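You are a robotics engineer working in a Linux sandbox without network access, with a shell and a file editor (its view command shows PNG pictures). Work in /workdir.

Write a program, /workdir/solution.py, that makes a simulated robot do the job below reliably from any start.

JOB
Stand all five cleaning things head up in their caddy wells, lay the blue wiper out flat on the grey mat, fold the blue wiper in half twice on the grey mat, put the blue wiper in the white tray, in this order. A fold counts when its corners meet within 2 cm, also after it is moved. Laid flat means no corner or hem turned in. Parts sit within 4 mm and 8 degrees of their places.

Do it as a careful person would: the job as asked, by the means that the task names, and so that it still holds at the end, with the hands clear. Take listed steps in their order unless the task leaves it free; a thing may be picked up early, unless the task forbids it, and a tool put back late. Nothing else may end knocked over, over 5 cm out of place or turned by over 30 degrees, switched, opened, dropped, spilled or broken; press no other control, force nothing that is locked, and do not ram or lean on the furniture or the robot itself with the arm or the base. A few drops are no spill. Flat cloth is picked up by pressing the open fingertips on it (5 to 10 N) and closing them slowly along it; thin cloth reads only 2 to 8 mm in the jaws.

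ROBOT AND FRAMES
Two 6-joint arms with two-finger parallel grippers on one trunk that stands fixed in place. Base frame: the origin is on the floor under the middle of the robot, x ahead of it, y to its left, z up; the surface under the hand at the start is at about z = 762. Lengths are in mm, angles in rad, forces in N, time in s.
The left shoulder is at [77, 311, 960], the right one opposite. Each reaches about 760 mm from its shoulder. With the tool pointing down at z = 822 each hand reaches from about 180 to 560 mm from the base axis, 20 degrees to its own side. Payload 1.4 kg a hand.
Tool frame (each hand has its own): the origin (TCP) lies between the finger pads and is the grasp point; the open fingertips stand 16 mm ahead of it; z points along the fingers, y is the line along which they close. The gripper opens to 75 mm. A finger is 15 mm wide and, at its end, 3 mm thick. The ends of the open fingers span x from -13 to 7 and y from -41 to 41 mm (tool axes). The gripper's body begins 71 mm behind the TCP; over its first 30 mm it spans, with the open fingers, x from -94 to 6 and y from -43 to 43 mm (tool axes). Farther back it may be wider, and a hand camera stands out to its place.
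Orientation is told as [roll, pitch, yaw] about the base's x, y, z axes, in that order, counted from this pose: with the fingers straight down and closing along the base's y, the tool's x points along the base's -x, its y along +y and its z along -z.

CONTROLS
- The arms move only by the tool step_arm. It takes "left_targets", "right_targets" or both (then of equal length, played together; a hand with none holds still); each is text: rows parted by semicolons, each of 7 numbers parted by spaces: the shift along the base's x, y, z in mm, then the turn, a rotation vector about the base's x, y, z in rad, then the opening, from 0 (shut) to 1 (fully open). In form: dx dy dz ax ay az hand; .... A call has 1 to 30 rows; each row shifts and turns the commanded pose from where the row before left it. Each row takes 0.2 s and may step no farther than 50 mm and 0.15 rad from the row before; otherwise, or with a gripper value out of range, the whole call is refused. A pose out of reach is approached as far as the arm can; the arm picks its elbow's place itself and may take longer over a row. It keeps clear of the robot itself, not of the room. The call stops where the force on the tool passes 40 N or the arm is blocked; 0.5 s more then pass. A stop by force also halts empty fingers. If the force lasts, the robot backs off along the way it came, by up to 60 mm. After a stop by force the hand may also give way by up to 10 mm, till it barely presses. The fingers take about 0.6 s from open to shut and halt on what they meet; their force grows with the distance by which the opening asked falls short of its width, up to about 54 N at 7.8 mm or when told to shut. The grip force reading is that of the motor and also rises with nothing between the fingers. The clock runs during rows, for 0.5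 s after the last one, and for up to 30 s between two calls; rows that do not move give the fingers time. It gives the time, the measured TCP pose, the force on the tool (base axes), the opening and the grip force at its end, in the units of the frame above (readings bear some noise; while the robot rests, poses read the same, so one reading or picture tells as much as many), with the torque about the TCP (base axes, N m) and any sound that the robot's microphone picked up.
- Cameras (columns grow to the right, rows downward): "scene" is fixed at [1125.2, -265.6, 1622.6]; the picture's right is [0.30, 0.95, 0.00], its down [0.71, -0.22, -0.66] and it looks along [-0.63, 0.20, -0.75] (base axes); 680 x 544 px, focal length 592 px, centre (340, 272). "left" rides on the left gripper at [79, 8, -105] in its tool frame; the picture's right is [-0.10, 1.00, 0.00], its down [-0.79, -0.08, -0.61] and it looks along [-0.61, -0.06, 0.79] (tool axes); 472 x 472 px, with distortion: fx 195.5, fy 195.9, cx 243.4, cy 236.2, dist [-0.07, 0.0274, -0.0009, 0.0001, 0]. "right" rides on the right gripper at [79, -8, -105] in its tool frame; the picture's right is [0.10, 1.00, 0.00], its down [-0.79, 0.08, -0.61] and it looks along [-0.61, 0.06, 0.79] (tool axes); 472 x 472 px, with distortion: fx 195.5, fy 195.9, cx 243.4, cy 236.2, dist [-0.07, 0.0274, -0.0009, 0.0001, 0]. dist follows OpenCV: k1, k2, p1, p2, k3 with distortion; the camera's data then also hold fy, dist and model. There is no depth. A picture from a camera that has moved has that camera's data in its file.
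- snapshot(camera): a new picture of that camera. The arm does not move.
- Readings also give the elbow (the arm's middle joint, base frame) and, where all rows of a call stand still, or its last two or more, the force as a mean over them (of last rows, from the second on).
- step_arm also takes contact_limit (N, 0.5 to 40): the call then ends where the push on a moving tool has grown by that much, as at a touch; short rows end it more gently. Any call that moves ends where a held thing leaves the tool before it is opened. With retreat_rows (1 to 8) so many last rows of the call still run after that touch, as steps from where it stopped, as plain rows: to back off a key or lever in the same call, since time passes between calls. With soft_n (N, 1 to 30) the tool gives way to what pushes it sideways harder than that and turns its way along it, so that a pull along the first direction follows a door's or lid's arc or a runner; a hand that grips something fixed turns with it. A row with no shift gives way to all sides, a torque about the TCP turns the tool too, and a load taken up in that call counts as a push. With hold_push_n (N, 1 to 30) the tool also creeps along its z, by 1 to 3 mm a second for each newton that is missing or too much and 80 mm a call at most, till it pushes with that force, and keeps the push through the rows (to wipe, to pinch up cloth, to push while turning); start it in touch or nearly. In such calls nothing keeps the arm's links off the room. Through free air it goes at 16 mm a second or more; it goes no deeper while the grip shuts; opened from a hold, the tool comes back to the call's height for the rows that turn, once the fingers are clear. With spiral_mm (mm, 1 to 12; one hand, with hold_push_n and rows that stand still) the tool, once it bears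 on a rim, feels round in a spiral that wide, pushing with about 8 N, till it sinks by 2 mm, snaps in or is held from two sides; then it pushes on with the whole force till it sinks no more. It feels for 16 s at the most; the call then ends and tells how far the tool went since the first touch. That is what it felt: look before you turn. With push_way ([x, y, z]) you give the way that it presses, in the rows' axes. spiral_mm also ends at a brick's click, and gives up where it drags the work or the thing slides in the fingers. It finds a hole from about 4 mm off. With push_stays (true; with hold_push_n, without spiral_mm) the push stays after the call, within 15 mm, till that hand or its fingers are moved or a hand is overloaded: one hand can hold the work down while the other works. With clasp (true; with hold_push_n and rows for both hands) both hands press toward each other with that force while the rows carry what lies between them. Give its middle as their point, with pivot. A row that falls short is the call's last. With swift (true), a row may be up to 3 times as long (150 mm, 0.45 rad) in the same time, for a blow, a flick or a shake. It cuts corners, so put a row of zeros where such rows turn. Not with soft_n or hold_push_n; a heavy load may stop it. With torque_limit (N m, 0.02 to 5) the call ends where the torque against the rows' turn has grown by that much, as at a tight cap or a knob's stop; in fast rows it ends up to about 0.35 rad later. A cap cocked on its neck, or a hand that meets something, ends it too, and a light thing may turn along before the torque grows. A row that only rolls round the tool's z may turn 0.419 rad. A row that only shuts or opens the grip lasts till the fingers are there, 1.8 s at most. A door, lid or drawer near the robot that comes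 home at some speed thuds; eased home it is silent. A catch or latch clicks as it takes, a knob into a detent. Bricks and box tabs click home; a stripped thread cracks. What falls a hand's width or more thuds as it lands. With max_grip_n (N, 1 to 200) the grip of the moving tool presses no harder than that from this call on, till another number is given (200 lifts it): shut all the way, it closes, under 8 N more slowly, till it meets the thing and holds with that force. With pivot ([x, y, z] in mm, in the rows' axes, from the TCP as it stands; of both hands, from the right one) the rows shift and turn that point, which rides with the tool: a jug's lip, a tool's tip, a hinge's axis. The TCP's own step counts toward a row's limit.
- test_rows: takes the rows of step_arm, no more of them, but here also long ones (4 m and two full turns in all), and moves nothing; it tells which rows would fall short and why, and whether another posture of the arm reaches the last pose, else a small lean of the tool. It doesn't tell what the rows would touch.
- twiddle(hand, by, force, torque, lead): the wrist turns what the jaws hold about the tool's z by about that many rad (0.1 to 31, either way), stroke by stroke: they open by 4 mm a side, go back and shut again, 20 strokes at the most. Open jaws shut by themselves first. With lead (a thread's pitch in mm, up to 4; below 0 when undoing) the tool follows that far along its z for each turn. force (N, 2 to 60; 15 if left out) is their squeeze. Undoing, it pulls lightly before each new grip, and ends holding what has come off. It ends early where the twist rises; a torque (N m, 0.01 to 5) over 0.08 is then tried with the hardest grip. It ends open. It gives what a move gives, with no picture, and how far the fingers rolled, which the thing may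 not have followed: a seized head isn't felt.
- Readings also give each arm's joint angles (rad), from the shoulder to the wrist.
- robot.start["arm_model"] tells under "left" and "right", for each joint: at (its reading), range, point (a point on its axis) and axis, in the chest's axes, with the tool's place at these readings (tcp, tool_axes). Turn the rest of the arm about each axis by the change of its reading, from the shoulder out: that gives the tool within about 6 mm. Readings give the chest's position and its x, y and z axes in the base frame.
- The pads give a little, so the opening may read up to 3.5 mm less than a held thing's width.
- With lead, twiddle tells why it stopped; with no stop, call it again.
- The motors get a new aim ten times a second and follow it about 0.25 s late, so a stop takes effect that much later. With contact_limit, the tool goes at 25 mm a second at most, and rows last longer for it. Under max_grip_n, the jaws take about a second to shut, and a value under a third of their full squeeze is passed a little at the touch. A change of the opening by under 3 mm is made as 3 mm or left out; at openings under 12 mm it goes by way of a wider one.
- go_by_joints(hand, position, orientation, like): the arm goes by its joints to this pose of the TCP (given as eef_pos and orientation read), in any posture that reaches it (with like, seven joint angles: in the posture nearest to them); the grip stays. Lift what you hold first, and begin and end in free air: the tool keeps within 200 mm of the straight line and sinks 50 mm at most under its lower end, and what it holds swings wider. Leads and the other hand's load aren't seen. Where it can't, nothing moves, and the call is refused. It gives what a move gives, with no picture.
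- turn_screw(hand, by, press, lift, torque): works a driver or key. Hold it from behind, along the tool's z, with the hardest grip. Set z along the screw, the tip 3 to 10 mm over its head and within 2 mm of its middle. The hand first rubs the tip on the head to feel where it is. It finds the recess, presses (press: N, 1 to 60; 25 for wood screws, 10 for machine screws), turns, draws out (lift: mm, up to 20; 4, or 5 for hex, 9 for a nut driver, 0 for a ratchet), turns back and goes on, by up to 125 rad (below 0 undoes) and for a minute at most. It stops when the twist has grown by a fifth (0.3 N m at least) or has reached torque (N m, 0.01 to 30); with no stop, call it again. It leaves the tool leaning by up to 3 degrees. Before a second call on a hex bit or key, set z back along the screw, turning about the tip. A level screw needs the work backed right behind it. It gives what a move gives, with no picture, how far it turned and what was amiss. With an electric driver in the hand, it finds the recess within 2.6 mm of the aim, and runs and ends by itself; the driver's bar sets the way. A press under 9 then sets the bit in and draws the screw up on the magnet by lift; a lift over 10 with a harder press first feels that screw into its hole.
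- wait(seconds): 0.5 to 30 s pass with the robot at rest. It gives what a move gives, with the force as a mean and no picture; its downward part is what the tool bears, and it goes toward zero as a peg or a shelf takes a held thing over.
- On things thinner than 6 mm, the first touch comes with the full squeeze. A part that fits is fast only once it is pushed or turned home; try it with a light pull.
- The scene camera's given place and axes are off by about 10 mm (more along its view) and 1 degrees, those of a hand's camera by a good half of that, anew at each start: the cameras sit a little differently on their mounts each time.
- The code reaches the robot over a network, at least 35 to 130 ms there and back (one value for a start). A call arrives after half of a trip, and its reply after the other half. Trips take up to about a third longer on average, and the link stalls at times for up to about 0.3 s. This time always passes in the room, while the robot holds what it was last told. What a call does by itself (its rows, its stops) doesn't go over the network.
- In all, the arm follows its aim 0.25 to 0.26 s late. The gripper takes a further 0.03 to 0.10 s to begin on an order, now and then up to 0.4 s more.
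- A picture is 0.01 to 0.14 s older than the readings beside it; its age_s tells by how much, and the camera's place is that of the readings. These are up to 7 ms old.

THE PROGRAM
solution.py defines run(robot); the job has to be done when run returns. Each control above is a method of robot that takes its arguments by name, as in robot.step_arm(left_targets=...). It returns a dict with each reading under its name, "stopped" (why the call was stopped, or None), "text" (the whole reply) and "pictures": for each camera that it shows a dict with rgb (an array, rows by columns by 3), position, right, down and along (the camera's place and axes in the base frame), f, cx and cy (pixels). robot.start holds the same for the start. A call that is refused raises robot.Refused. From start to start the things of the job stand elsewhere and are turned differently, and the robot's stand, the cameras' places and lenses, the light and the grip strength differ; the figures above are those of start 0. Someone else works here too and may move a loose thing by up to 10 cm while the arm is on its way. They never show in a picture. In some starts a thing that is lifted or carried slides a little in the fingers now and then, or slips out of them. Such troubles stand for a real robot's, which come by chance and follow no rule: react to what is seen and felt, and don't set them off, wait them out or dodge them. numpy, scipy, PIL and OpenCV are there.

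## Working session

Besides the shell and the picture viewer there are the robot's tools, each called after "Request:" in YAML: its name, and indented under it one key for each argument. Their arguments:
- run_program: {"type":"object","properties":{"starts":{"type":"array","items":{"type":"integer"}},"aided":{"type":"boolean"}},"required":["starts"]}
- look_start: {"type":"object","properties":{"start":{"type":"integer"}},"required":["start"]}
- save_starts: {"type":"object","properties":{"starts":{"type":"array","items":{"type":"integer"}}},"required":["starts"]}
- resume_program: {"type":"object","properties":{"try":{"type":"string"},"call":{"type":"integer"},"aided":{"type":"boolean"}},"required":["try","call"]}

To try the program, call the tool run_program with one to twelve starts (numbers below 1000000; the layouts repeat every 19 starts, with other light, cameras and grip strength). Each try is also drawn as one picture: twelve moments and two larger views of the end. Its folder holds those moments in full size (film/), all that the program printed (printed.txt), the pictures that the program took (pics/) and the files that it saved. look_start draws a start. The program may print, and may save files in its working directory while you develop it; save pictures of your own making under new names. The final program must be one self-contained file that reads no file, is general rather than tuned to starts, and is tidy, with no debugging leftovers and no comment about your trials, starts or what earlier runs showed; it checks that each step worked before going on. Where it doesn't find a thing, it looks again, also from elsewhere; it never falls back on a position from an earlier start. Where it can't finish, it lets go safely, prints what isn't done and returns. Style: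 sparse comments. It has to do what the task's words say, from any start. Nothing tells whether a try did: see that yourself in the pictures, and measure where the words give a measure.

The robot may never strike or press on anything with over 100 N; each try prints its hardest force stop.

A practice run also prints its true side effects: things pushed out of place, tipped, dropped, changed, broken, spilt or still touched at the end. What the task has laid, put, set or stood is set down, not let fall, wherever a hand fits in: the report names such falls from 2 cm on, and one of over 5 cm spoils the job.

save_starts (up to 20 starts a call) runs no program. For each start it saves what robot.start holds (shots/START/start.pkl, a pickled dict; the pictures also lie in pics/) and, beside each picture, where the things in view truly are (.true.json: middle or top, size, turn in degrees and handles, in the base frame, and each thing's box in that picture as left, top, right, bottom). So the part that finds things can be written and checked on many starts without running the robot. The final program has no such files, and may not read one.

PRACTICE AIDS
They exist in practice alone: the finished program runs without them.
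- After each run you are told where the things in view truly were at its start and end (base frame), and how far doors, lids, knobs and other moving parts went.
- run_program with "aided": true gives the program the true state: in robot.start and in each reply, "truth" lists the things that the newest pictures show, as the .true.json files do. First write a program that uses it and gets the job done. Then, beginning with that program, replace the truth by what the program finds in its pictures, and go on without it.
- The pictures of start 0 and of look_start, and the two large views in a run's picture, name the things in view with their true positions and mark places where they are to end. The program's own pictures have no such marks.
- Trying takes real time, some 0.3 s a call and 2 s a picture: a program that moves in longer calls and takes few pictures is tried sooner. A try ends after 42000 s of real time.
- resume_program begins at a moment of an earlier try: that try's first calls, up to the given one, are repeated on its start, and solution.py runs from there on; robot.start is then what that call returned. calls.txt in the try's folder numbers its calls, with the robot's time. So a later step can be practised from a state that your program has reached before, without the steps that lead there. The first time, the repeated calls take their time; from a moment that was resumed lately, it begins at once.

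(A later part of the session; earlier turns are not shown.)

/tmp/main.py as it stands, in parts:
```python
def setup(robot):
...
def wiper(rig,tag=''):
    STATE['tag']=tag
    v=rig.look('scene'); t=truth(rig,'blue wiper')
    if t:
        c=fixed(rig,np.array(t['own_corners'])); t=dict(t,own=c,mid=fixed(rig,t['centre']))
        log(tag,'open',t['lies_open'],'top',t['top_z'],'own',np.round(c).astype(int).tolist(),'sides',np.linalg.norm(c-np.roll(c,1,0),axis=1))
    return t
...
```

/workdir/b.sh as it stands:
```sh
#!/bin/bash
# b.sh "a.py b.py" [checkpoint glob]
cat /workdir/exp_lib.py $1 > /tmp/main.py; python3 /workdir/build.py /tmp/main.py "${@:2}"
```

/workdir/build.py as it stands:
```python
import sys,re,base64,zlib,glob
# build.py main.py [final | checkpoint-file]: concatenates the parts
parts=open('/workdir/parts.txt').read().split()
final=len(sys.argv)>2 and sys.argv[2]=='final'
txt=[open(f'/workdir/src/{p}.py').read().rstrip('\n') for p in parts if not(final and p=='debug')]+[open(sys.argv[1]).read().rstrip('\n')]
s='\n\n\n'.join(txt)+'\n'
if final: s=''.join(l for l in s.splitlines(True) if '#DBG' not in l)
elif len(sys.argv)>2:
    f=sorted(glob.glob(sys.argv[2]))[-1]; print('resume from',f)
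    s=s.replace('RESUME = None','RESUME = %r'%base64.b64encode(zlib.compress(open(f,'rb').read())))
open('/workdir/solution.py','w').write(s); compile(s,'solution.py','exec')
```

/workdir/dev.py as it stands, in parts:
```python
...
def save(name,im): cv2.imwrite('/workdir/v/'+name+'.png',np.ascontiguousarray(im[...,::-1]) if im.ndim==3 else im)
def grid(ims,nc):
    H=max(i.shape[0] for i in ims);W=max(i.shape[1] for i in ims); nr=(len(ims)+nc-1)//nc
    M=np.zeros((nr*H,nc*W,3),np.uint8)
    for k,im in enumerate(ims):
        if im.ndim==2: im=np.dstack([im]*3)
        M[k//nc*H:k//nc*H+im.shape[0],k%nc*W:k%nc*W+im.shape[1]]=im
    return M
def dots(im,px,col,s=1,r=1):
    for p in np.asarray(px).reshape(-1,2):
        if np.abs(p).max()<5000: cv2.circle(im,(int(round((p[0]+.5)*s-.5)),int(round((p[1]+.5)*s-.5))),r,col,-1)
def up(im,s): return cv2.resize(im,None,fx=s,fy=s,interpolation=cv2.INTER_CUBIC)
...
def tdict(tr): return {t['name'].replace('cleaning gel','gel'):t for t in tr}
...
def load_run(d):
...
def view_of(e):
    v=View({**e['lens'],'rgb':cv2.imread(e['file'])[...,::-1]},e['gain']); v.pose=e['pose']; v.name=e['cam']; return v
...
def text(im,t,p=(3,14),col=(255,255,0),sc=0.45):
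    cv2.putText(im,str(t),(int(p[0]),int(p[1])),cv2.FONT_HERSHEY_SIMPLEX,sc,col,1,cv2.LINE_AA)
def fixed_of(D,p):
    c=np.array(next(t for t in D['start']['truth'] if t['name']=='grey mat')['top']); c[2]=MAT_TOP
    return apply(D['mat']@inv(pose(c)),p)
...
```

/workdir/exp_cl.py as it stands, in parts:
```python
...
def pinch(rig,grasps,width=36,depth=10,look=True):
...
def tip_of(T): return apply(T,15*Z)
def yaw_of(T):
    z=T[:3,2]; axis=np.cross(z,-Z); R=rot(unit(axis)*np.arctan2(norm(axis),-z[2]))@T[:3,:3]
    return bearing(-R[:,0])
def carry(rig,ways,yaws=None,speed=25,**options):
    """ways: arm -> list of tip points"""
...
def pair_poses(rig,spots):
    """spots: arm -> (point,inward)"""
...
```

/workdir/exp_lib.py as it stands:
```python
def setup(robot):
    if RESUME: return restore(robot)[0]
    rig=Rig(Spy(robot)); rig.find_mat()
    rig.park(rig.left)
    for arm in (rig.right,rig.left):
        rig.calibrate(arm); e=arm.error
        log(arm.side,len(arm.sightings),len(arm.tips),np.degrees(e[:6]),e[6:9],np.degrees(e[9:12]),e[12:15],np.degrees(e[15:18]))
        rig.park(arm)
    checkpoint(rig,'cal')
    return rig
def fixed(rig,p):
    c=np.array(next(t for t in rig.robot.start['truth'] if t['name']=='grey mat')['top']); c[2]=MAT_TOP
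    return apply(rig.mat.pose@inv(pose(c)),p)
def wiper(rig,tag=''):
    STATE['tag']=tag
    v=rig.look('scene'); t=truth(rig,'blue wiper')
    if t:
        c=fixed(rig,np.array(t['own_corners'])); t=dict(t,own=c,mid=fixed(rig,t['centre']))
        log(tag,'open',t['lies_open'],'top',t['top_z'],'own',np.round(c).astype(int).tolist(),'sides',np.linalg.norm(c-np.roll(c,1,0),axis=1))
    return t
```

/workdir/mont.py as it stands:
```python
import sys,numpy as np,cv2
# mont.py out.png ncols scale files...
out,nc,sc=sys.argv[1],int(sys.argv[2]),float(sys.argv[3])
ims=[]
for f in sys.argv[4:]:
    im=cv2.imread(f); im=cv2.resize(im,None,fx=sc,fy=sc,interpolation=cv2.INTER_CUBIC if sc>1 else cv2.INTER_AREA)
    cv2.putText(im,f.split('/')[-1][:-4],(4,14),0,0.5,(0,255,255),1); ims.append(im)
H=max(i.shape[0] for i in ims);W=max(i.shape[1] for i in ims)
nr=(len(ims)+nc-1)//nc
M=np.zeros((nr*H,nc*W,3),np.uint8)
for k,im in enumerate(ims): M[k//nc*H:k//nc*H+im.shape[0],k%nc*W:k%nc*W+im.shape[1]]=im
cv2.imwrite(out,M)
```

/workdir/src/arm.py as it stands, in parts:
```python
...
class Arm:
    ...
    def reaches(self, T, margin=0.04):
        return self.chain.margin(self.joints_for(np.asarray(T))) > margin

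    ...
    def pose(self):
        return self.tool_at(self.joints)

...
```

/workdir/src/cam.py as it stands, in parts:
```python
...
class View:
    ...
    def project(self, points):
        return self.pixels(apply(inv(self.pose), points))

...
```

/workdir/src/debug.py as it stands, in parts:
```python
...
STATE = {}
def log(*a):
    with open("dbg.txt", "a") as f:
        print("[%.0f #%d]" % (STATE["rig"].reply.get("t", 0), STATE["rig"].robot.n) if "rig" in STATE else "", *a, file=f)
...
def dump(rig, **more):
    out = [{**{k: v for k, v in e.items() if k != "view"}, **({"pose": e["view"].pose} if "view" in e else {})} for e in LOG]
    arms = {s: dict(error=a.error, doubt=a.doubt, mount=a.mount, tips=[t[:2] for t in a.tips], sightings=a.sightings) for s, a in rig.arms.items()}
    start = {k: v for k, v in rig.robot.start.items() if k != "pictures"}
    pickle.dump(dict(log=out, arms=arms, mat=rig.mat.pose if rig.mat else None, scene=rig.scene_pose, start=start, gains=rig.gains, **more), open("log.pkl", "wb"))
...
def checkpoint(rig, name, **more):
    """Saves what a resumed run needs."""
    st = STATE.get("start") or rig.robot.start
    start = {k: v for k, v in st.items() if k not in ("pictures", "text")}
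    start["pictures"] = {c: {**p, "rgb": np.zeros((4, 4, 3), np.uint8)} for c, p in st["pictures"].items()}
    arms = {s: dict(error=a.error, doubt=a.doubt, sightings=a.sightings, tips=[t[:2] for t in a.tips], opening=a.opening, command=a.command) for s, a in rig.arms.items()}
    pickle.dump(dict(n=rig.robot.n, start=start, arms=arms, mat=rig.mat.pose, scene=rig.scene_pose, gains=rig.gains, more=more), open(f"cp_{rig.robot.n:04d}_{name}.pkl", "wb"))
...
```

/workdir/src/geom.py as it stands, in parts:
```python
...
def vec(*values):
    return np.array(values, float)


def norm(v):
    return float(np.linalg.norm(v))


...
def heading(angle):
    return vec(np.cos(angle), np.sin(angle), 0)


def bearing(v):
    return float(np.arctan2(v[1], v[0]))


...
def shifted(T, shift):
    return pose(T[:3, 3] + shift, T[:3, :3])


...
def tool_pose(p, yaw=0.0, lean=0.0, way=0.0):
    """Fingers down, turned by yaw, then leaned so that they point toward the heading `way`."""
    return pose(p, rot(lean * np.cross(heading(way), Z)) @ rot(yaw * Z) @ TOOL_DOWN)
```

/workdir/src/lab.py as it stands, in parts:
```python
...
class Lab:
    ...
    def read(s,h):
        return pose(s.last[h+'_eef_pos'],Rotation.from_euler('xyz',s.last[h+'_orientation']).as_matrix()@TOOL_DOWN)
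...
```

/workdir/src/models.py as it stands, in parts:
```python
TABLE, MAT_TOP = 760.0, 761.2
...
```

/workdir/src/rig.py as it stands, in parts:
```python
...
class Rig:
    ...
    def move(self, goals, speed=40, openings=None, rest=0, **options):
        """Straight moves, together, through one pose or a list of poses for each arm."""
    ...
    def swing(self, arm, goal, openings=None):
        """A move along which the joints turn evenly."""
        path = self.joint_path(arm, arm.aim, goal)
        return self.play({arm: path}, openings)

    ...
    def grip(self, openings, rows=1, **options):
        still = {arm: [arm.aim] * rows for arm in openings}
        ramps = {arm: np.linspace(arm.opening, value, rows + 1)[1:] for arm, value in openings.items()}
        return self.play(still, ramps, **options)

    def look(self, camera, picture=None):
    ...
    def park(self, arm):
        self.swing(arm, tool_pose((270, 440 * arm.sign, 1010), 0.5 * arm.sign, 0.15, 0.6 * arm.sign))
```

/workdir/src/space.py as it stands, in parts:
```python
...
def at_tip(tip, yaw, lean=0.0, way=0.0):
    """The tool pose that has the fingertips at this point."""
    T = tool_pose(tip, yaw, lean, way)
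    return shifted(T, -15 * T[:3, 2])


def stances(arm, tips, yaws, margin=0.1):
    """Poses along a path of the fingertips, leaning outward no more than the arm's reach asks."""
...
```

```bash
cd /workdir && cat runs/012_start0/dbg.txt | cut -c1-200; python3 mont.py v/a.png 4 0.6 $(ls runs/012_start0/pics/*.png | tail -12)
```

```text
[110 #75] begin open 0.32 top 803.0 own [[519, 12, 775], [543, -9, 763], [533, 36, 763], [377, -154, 771]] sides [218.4  34.1  46.1 245.8]
[110 #75] pair cost 1.8072545941068836 gap 32.69861599763364
[110 #75] [('left', -1.718595867532628, np.float64(-0.7)), ('right', 0.8723410160510643, np.float64(0.7))]
[120 #79] pressed left [528.   21.1 765.6] [ 1.  -1.   5.1]
[120 #79] pressed right [ 386.4 -137.4  761.7] [-0.5  0.1 13.7]
[123 #82] shut left [533.6  18.2 765.9] [-1.7  0.5  3.1] 1.5 53.8
[123 #82] shut right [ 381.5 -134.8  761.9] [-1.2  0.1 14.4] 1.9 51.6
[124 #83] lift left [521.6  25.2 780.5] [-0.8 -0.4 -0.3] 1.5 54.1
[124 #83] lift right [ 381.4 -137.4  769.5] [ 2.6  2.3 -1.3] 1.9 51.4
[124 #85] sep 214.95076985891382
[128 #87] hang open 0.13 top 1111.0 own [[484, -121, 846], [515, 16, 829], [473, 71, 1085], [466, -152, 1065]] sides [221.9 141.7 265.2 224. ]
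[129 #88] w 240 222.97368309445628 [3.  2.2 2.6] [ 0.5 -0.4  0.6] 1.9 1.5
[129 #89] w240 open 0.11 top 1101.0 own [[476, -122, 845], [501, 14, 824], [473, 77, 1081], [467, -158, 1064]] sides [222.1 140.  266.1 235.7]
[130 #90] w 250 225.29909744839486 [0.7 1.8 1.7] [ 4.7 -3.5  3.4] 1.9 1.5
[131 #91] w 260 227.88830724987915 [3.  4.  2.2] [-3.6 -1.8 -3.7] 1.9 1.5
[131 #92] w260 open 0.11 top 1103.0 own [[474, -121, 844], [504, 20, 830], [471, 79, 1086], [467, -160, 1064]] sides [223.5 145.  264.8 240.1]
[132 #93] w 270 230.29979687351013 [-0.1  3.5 -2. ] [-3.  -1.3 -3.8] 1.9 1.5
[133 #94] w 280 232.3241361548824 [0.3 4.2 0.7] [ 3.2 -5.9  2.7] 1.9 1.5
[133 #95] w280 open 0.11 top 1100.0 own [[471, -124, 845], [506, 17, 828], [471, 80, 1082], [468, -161, 1063]] sides [221.1 146.5 264.  241.8]
[135 #97] far open 0.16 top 1085.0 own [[629, -127, 832], [667, 11, 817], [609, 78, 1060], [605, -158, 1043]] sides [214.6 144.2 258.7 236.7]
[140 #99] down open 0.6 top 786.0 own [[533, -124, 763], [572, 13, 779], [319, 79, 773], [316, -165, 762]] sides [220.7 142.7 262.  244.3]
[149 #104] laid open 0.61 top 796.0 own [[533, -125, 763], [571, 14, 780], [369, 63, 789], [307, -173, 771]] sides [231.  144.4 208.5 244.9]
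```

View /workdir/v/a.png

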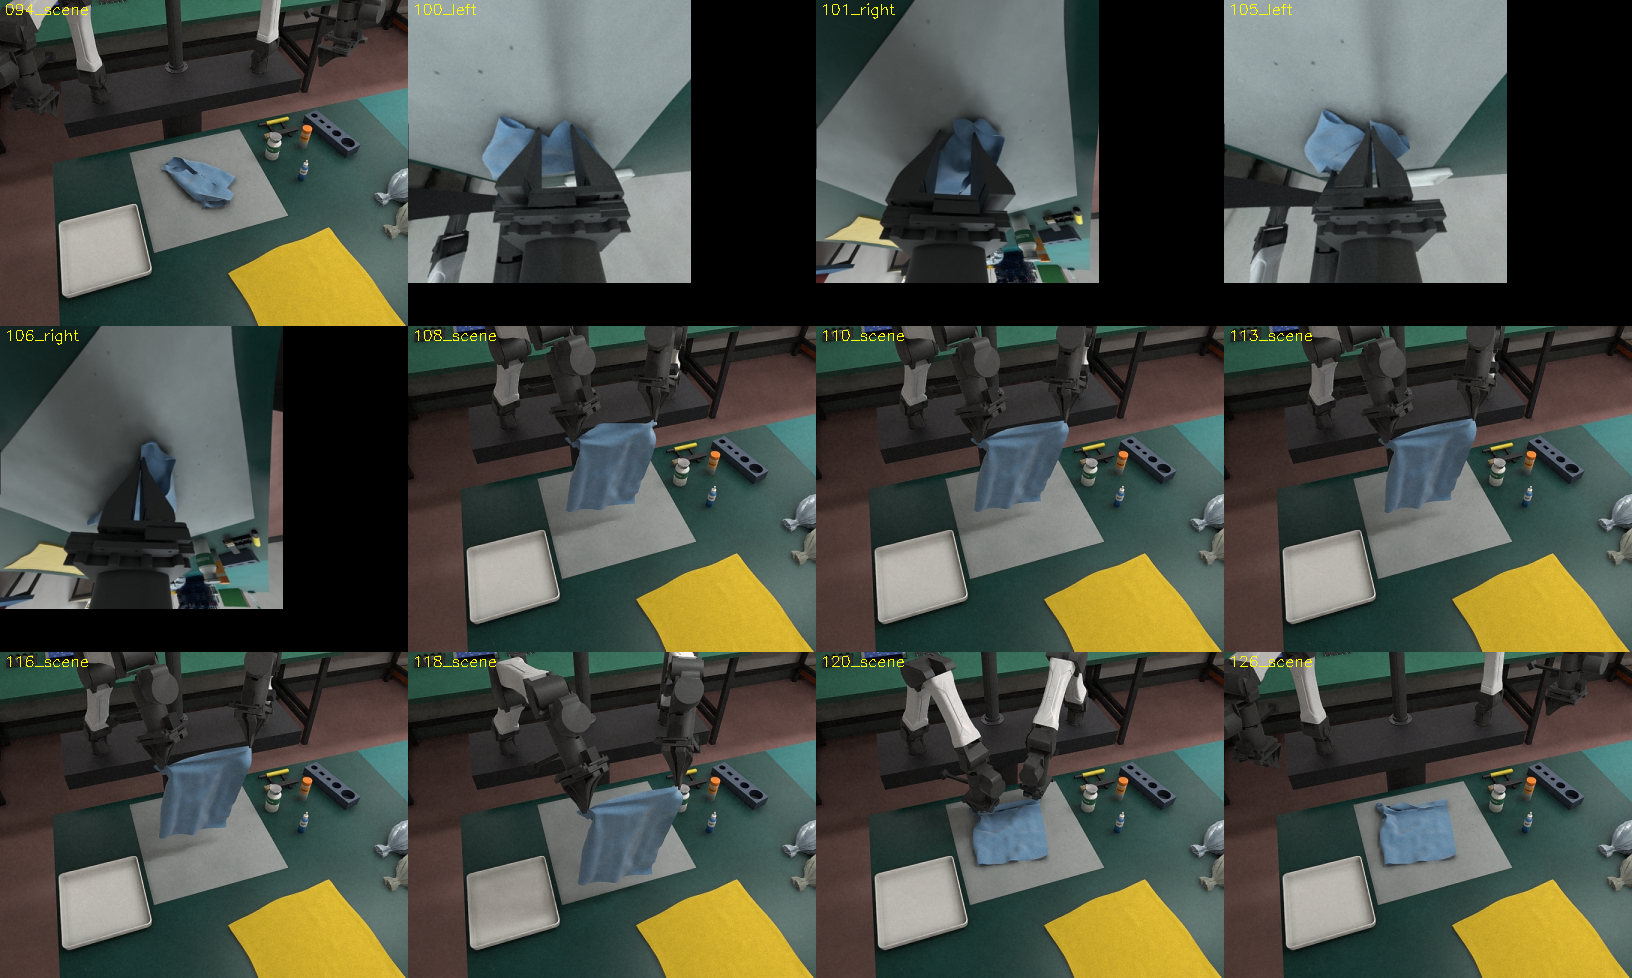

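```bash
cd /workdir && python3 -c "
exec(open('dev.py').read())
ims=[]
D=load_run('runs/012_start0')
for e in [e for e in D['log'] if e['cam']=='scene' and e['tag'] in ('w280','far','laid')]:
    v=view_of(e); t=tdict(e['truth'])['blue wiper']; c=fixed_of(D,np.array(t['own_corners'])); px=v.project(c); m=px.mean(0).astype(int)
    im=up(np.clip(v.image*1.2,0,255).astype(np.uint8),3); dots(im,px,(255,0,0),3,2)
    ims.append(im[(m[1]-100)*3:(m[1]+100)*3,(m[0]-110)*3:(m[0]+110)*3])
save('a',grid(ims,3))"
```

```text
(no output)
```

View /workdir/v/a.png

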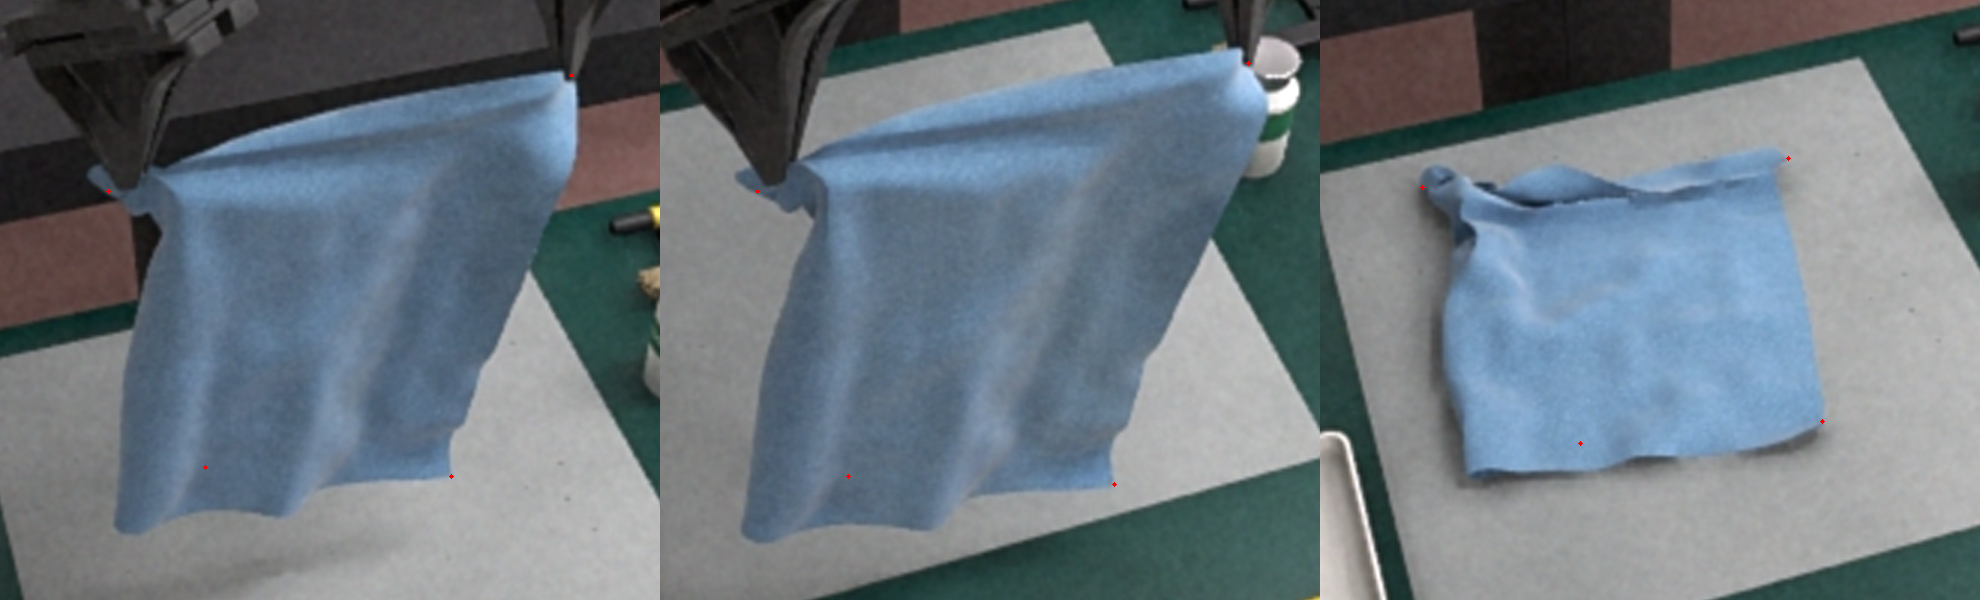

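```bash
cd /workdir && cat >> exp_cl.py <<'EOF'
def spread_by(rig,ks,t,tag='',inset=14,width=30):
    R,L=rig.right,rig.left; m=rig.mat.pose[:3,3]; own=t['own']
    g={}
    for arm,k in zip((R,L),ks):
        inward=bearing(t['mid']-own[k]); p=own[k]+heading(inward)*inset; p[2]=MAT_TOP
        g[arm]=(p,inward)
    g,ends=pair_poses(rig,g); log([(a.side,yaw_of(g[a]),ends[a]) for a in g])
    pinch(rig,g,width)
    sep=norm(R.tip-L.tip); log('sep',sep)
    c=vec(480,m[1],1090)
    carry(rig,{a:[tip_of(a.aim)+120*Z,c+Y*a.sign*min(sep,230)/2] for a in (R,L)},ends,30)
    for w in range(240,400,20):
        carry(rig,{a:[c+Y*a.sign*w/2] for a in (R,L)})
        got=norm(R.tip-L.tip); log('w',w,got,R.force,L.force,R.gap,L.gap)
        if w-got>14: break
    wiper(rig,'hang'); checkpoint(rig,'hang',w=got)
    w=got
    xf=m[0]+160
    carry(rig,{a:[vec(xf,m[1]+a.sign*w/2,1070)] for a in (R,L)}); wiper(rig,'far')
    carry(rig,{a:[vec(xf-x,m[1]+a.sign*w/2,z) for x,z in ((40,1035),(150,920),(260,810),(300,772))] for a in (R,L)},speed=20); wiper(rig,'down')
    rig.grip({R:0.4,L:0.4},3); wiper(rig,'open'); rig.move({a:shifted(a.aim,60*Z) for a in (R,L)}); 
    for a in (R,L): rig.park(a)
    t=wiper(rig,'laid'); checkpoint(rig,'laid')
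    return t
EOF
cat > exp_c3.py <<'EOF'
def run(robot):
    rig=setup(robot); R,L=rig.right,rig.left
    for a in (R,L): a.command=a.reading
    t=wiper(rig,'begin')
    spread_by(rig,(1,2),t)
    dump(rig)
EOF
cat > sh.py <<'EOF'
exec(open('dev.py').read())
# sh.py run tags(comma) [ncols] [scale]: crops round the wiper
D=load_run('runs/'+sys.argv[1]); tags=sys.argv[2].split(','); s=float(sys.argv[4]) if len(sys.argv)>4 else 2; ims=[]
for e in D['log']:
    if not e['tag'] or not any(e['tag'].startswith(t) for t in tags): continue
    v=view_of(e); t=tdict(e['truth'] or []).get('blue wiper'); im=np.clip(v.image*1.15,0,255).astype(np.uint8)
    if e['cam']=='scene':
        im=up(im,s); m=v.project(D['mat'][:3,3]).astype(int)
        if t: px=v.project(fixed_of(D,np.array(t['own_corners']))); m=px.mean(0).astype(int); dots(im,px,(255,0,0),s,2)
        m=np.clip(m,(130,110),(550,434)); im=np.ascontiguousarray(im[int((m[1]-110)*s):int((m[1]+110)*s),int((m[0]-130)*s):int((m[0]+130)*s)])
    else:
        im=np.ascontiguousarray(up(im,s)[int(110*s):int(330*s),int(110*s):int(370*s)])
    text(im,f"#{e['n']} {e['cam']} {e['tag']} "+(str(t['lies_open']) if t else '')); ims.append(im)
save('a',grid(ims,int(sys.argv[3]) if len(sys.argv)>3 else 4))
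EOF
./b.sh "exp_cl.py exp_c3.py" 'runs/012_start0/cp_*laid.pkl'
```

```text
resume from runs/012_start0/cp_0104_laid.pkl
```

Request:
resume_program:
  try: "012_start0"
  call: 104
  aided: true

```text
start 0: the program ran to its end; ended at 189 s after 31 calls; force stops 0; side effects: none; picture: runs/013_start0/film.png
truly, at the start (base frame, mm): cleaning caddy middle [390.0, 441.0, 778.0], turned -166.0 degrees; alcohol dispenser middle [415.0, 206.0, 806.0], turned 11.0 degrees; swab tube middle [405.0, 326.0, 803.0], turned 45.0 degrees; flux pen middle [266.0, 281.0, 767.0], turned 1.0 degrees; board brush middle [335.0, 279.0, 776.0], turned 3.0 degrees; cleaning gel bottle middle [536.0, 252.0, 804.0], turned 68.0 degrees; blue wiper middle [356.0, -339.0, 783.0], its own corners [[290.0, -286.0, 769.0], [348.0, -405.0, 761.0], [368.0, -409.0, 761.0], [383.0, -223.0, 763.0]], 27% lying open; grey mat top [455.0, -50.0, 762.0], turned -90.0 degrees; wiper tray top [600.0, -375.0, 764.0], turned -90.0 degrees; white tray middle [600.0, -375.0, 772.0], turned -90.0 degrees
truly, at the end (base frame, mm): cleaning caddy middle [390.0, 441.0, 778.0], turned -166.0 degrees; alcohol dispenser middle [415.0, 206.0, 806.0], turned 11.0 degrees; swab tube middle [405.0, 326.0, 803.0], turned 45.0 degrees; flux pen middle [266.0, 281.0, 767.0], turned 1.0 degrees; board brush middle [335.0, 279.0, 776.0], turned 3.0 degrees; cleaning gel bottle middle [536.0, 252.0, 804.0], turned 68.0 degrees; blue wiper middle [427.0, -91.0, 768.0], its own corners [[537.0, -128.0, 763.0], [577.0, 12.0, 775.0], [378.0, 54.0, 766.0], [304.0, -180.0, 773.0]], 62% lying open; grey mat top [455.0, -50.0, 762.0], turned -90.0 degrees; wiper tray top [600.0, -375.0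, 764.0], turned -90.0 degrees; white tray middle [600.0, -375.0, 772.0], turned -90.0 degrees
```

```bash
cd /workdir && cat runs/013_start0/dbg.txt | cut -c1-200; python3 sh.py 013_start0 begin,hang,far,down,open,laid 4 1.7
```

```text
[149 #105] begin open 0.61 top 796.0 own [[533, -125, 763], [571, 14, 780], [369, 63, 789], [307, -173, 771]] sides [231.  144.4 208.5 244.9]
[149 #105] pair cost 1.651015838447098 gap 58.685504203527756
[149 #105] [('left', 1.3973872647030223, np.float64(0.06054173964412479)), ('right', 0.5833925781320404, np.float64(-0.5))]
[160 #109] pressed left [376.1  47.  764.1] [-1.2  0.3  5.2]
[160 #109] pressed right [565.6  10.8 767.7] [ 0.7 -0.5  3.5]
[163 #112] shut left [375.5  45.3 763.9] [-1.4  0.8  6.1] 0.0 41.5
[163 #112] shut right [567.6  10.9 768. ] [0.2 0.4 3.5] 0.0 36.1
[164 #113] lift left [370.8  50.6 781.8] [ 0.  -0.3 -1.2] 0.0 41.7
[164 #113] lift right [556.9   4.7 780.4] [-0.2  0.5 -0.3] 0.0 36.4
[164 #115] sep 191.6582919518262
[169 #117] w 240 237.18296077071258 [2.2 0.5 1.5] [ 1.1 -0.1  1.4] 0.0 0.0
[169 #118] w 260 258.40054189864867 [3.7 1.3 2.4] [ 3.7 -1.7  3.2] 0.0 0.0
[170 #119] w 280 277.2120422252316 [3.6 0.6 3. ] [-2.5  0.6 -1.5] 0.0 0.0
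[171 #120] w 300 298.0962402990927 [-1.   0.  -2.5] [-2.6  1.4 -3. ] 0.0 0.0
[172 #121] w 320 317.6493958567197 [1.3 0.1 2. ] [ 2.1 -0.6  1.9] 0.0 0.0
[173 #122] w 340 337.0535907332413 [3.7 1.  2.7] [ 0.5 -0.9  1.4] 0.0 0.0
[174 #123] w 360 357.1261492172612 [0.6 0.5 0.4] [ 0.4 -0.1  0.9] 0.0 0.0
[174 #124] w 380 376.84775149139637 [0.3 0.1 1.9] [-2.9  1.6 -2.9] 0.0 0.0
[174 #125] hang open 0.62 top 795.0 own [[542, -119, 763], [581, 22, 775], [382, 62, 766], [309, -172, 773]] sides [238.9 146.1 203.6 245.5]
[176 #127] far open 0.62 top 795.0 own [[542, -119, 763], [581, 22, 775], [382, 62, 766], [309, -172, 773]] sides [238.9 146.1 203.6 245.5]
[182 #129] down open 0.62 top 795.0 own [[542, -119, 763], [581, 22, 775], [382, 62, 766], [309, -172, 773]] sides [238.9 146.1 203.6 245.5]
[183 #131] open open 0.62 top 795.0 own [[542, -119, 763], [581, 22, 775], [382, 62, 766], [309, -172, 773]] sides [238.9 146.1 203.6 245.5]
[189 #135] laid open 0.62 top 795.0 own [[542, -119, 763], [581, 22, 775], [382, 62, 766], [309, -172, 773]] sides [238.9 146.1 203.6 245.5]
```

View /workdir/v/a.png

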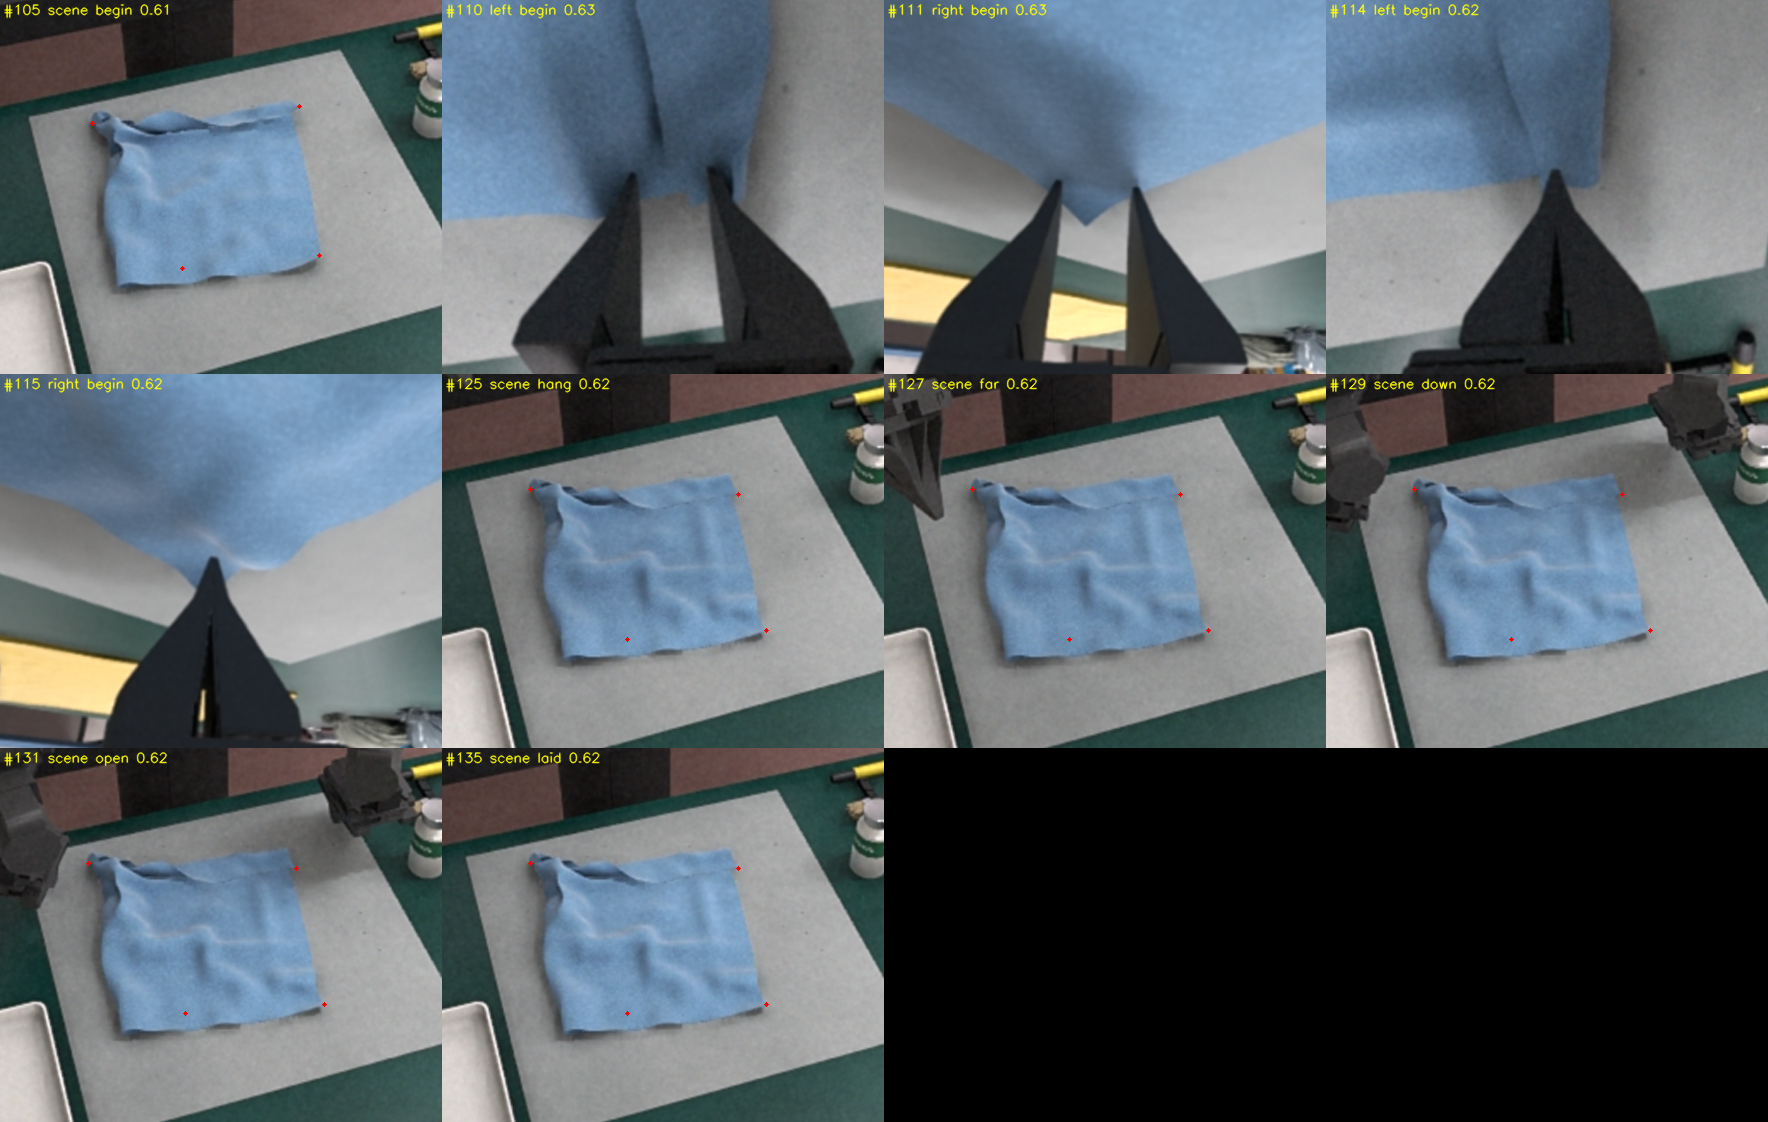

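```bash
cd /workdir && cat >> exp_cl.py <<'EOF'
def trial(rig,arm,p,yaw,width,push,rows=6,tag='',lean=None,lift=30):
    STATE['tag']=None
    p=vec(p[0],p[1],MAT_TOP)
    T=next(T for T in (at_tip(p,yaw,l,yaw) for l in ((0,0.1,-0.1,0.2,-0.2,0.3,-0.3,0.4,0.5) if lean is None else (lean,))) if arm.reaches(np.array([T,shifted(T,50*Z)]),0.06).all())
    rig.swing(arm,shifted(T,45*Z),{arm:width/75}); rig.move({arm:shifted(T,8*Z)},25)
    depth=push/0.55-2
    rig.move({arm:shifted(T,-depth*Z)},8); a=(arm.tip-p,arm.force[2])
    STATE['tag']='t '+tag; rig.look(arm.side)
    rig.grip({arm:0.0},rows); b=(arm.tip-p,arm.force[2],arm.gap)
    rig.move({arm:shifted(T,lift*Z)},12); rig.look(arm.side)
    log(tag,'w',width,'push',push,'rows',rows,'lean %.0f'%np.degrees(np.arccos(-T[2,2])),'pressed',*a,'shut',*b,'GAP',arm.gap)
    rig.move({arm:shifted(T,6*Z)},12); rig.grip({arm:width/75},3); rig.move({arm:shifted(T,45*Z)})
EOF
cat > exp_c4.py <<'EOF'
def run(robot):
    rig=setup(robot); R,L=rig.right,rig.left
    for a in (R,L): a.command=a.reading
    t=wiper(rig,'begin')
    rig.swing(L,tool_pose((450,60,900),-0.5))
    trial(rig,L,(430,10),0.0,30,6,tag='in30')
    trial(rig,L,(460,-10),0.0,30,10,tag='in30')
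    trial(rig,L,(420,-10),0.0,45,6,tag='in45')
    trial(rig,L,(500,5),-0.3,60,6,tag='in60')
    rig.park(L); wiper(rig,'end')
    dump(rig)
EOF
./b.sh "exp_cl.py exp_c4.py" 'runs/012_start0/cp_*laid.pkl'
```

```text
resume from runs/012_start0/cp_0104_laid.pkl
```

Request:
resume_program:
  try: "012_start0"
  call: 104
  aided: true

```text
start 0: the program crashed; ended at 149 s after 1 calls; force stops 0; side effects: none; picture: runs/014_start0/film.png
truly, at the start (base frame, mm): cleaning caddy middle [390.0, 441.0, 778.0], turned -166.0 degrees; alcohol dispenser middle [415.0, 206.0, 806.0], turned 11.0 degrees; swab tube middle [405.0, 326.0, 803.0], turned 45.0 degrees; flux pen middle [266.0, 281.0, 767.0], turned 1.0 degrees; board brush middle [335.0, 279.0, 776.0], turned 3.0 degrees; cleaning gel bottle middle [536.0, 252.0, 804.0], turned 68.0 degrees; blue wiper middle [356.0, -339.0, 783.0], its own corners [[290.0, -286.0, 769.0], [348.0, -405.0, 761.0], [368.0, -409.0, 761.0], [383.0, -223.0, 763.0]], 27% lying open; grey mat top [455.0, -50.0, 762.0], turned -90.0 degrees; wiper tray top [600.0, -375.0, 764.0], turned -90.0 degrees; white tray middle [600.0, -375.0, 772.0], turned -90.0 degrees
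truly, at the end (base frame, mm): cleaning caddy middle [390.0, 441.0, 778.0], turned -166.0 degrees; alcohol dispenser middle [415.0, 206.0, 806.0], turned 11.0 degrees; swab tube middle [405.0, 326.0, 803.0], turned 45.0 degrees; flux pen middle [266.0, 281.0, 767.0], turned 1.0 degrees; board brush middle [335.0, 279.0, 776.0], turned 3.0 degrees; cleaning gel bottle middle [536.0, 252.0, 804.0], turned 68.0 degrees; blue wiper middle [418.0, -93.0, 768.0], its own corners [[528.0, -134.0, 763.0], [567.0, 4.0, 780.0], [365.0, 55.0, 789.0], [302.0, -181.0, 771.0]], 61% lying open; grey mat top [455.0, -50.0, 762.0], turned -90.0 degrees; wiper tray top [600.0, -375.0, 764.0], turned -90.0 degrees; white tray middle [600.0, -375.0, 772.0], turned -90.0 degrees
Traceback (most recent call last):
  File "solution.py", line 1028, in run
    rig.swing(L,tool_pose((450,60,900),-0.5))
    ~~~~~~~~~^^^^^^^^^^^^^^^^^^^^^^^^^^^^^^^^
  File "solution.py", line 810, in swing
    return self.play({arm: path}, openings)
           ~~~~~~~~~^^^^^^^^^^^^^^^^^^^^^^^
  File "solution.py", line 770, in play
    raise Trouble(f"a move lies beyond the {arm.side} arm's reach")
<run_path>.Trouble: a move lies beyond the left arm's reach
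```

```bash
cd /workdir && cat runs/014_start0/dbg.txt | cut -c1-200; python3 sh.py 014_start0 t,end 4 1.5
```

```text
[149 #105] begin open 0.61 top 796.0 own [[533, -125, 763], [571, 14, 780], [369, 63, 789], [307, -173, 771]] sides [231.  144.4 208.5 244.9]Traceback (most recent call last):
  File "/workdir/sh.py", line 3, in <module>
    D=load_run('runs/'+sys.argv[1]); tags=sys.argv[2].split(','); s=float(sys.argv[4]) if len(sys.argv)>4 else 2; ims=[]
  File "<string>", line 34, in load_run
FileNotFoundError: [Errno 2] No such file or directory: 'runs/014_start0/log.pkl'
```

View /workdir/v/a.png

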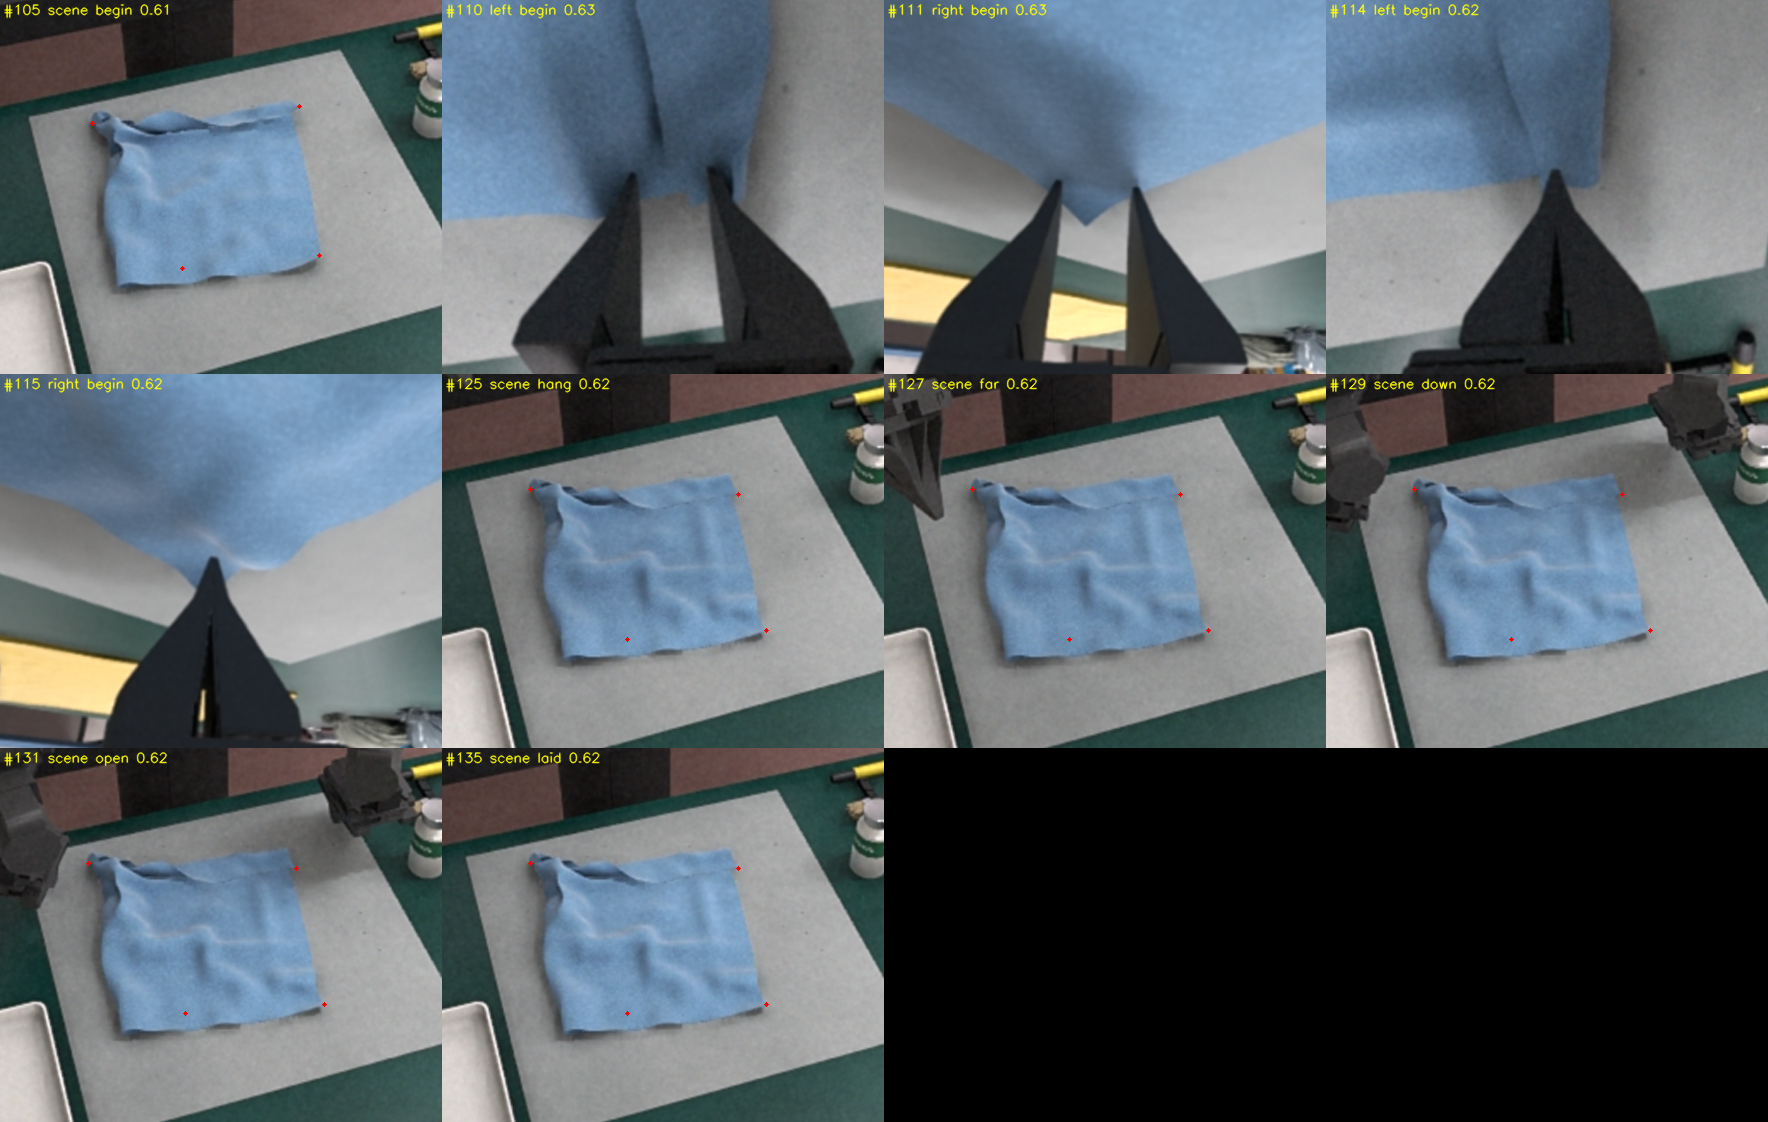

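```bash
cd /workdir && cat >> exp_lib.py <<'EOF'
def run(robot):
    import traceback
    rig=setup(robot)
    try: main(rig)
    except Exception: log(traceback.format_exc()[-700:]); print('EXCEPTION')
    dump(rig)
EOF
cat > exp_c4.py <<'EOF'
def main(rig):
    R,L=rig.right,rig.left
    for a in (R,L): a.command=a.reading
    t=wiper(rig,'begin')
    rig.swing(L,stances(L,(450,60,900),-0.5)[0])
    trial(rig,L,(430,10),0.0,30,6,tag='in30')
    trial(rig,L,(460,-10),-0.3,30,10,tag='in30')
    trial(rig,L,(420,-10),0.0,45,6,tag='in45')
    trial(rig,L,(500,5),-0.5,60,6,tag='in60')
    rig.park(L); wiper(rig,'end')
EOF
./b.sh "exp_cl.py exp_c4.py" 'runs/012_start0/cp_*laid.pkl'
```

```text
resume from runs/012_start0/cp_0104_laid.pkl
```

Request:
resume_program:
  try: "012_start0"
  call: 104
  aided: true

```text
start 0: the program ran to its end; ended at 209 s after 44 calls; force stops 0; side effects: none; picture: runs/015_start0/film.png
truly, at the start (base frame, mm): cleaning caddy middle [390.0, 441.0, 778.0], turned -166.0 degrees; alcohol dispenser middle [415.0, 206.0, 806.0], turned 11.0 degrees; swab tube middle [405.0, 326.0, 803.0], turned 45.0 degrees; flux pen middle [266.0, 281.0, 767.0], turned 1.0 degrees; board brush middle [335.0, 279.0, 776.0], turned 3.0 degrees; cleaning gel bottle middle [536.0, 252.0, 804.0], turned 68.0 degrees; blue wiper middle [356.0, -339.0, 783.0], its own corners [[290.0, -286.0, 769.0], [348.0, -405.0, 761.0], [368.0, -409.0, 761.0], [383.0, -223.0, 763.0]], 27% lying open; grey mat top [455.0, -50.0, 762.0], turned -90.0 degrees; wiper tray top [600.0, -375.0, 764.0], turned -90.0 degrees; white tray middle [600.0, -375.0, 772.0], turned -90.0 degrees
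truly, at the end (base frame, mm): cleaning caddy middle [390.0, 441.0, 778.0], turned -166.0 degrees; alcohol dispenser middle [415.0, 206.0, 806.0], turned 11.0 degrees; swab tube middle [405.0, 326.0, 803.0], turned 45.0 degrees; flux pen middle [266.0, 281.0, 767.0], turned 1.0 degrees; board brush middle [335.0, 279.0, 776.0], turned 3.0 degrees; cleaning gel bottle middle [536.0, 252.0, 804.0], turned 68.0 degrees; blue wiper middle [429.0, -65.0, 767.0], its own corners [[544.0, -117.0, 763.0], [549.0, 45.0, 775.0], [401.0, 75.0, 771.0], [299.0, -157.0, 787.0]], 62% lying open; grey mat top [455.0, -50.0, 762.0], turned -90.0 degrees; wiper tray top [600.0, -375.0, 764.0], turned -90.0 degrees; white tray middle [600.0, -375.0, 772.0], turned -90.0 degrees
```

```bash
cd /workdir && rm v/a.png; cat runs/015_start0/dbg.txt | cut -c1-200; python3 sh.py 015_start0 t,end 5 1.3
```

```text
[149 #105] begin open 0.61 top 796.0 own [[533, -125, 763], [571, 14, 780], [369, 63, 789], [307, -173, 771]] sides [231.  144.4 208.5 244.9]
[161 #113] in30 w 30 push 6 rows 6 lean 0 pressed [1.1 1.4 1.8] 5.4 shut [1.2 1.4 1.9] 5.9 0.0 GAP 0.0
[173 #123] in30 w 30 push 10 rows 6 lean 6 pressed [1.3 1.4 2. ] 8.6 shut [2.7 1.  2.1] 5.6 1.9 GAP 1.9
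[184 #133] in45 w 45 push 6 rows 6 lean 0 pressed [3.5 1.  1.6] 6.9 shut [3.3 0.3 1.9] 5.0 1.9 GAP 1.9
[201 #143] in60 w 60 push 6 rows 6 lean 11 pressed [ 1.8 -2.7  3.4] 7.8 shut [ 4.7 -2.5  3.4] 5.3 2.2 GAP 2.2
[209 #148] end open 0.62 top 790.0 own [[549, -107, 763], [553, 55, 775], [405, 84, 771], [304, -149, 787]] sides [249.4 162.5 151.1 253.9]
```

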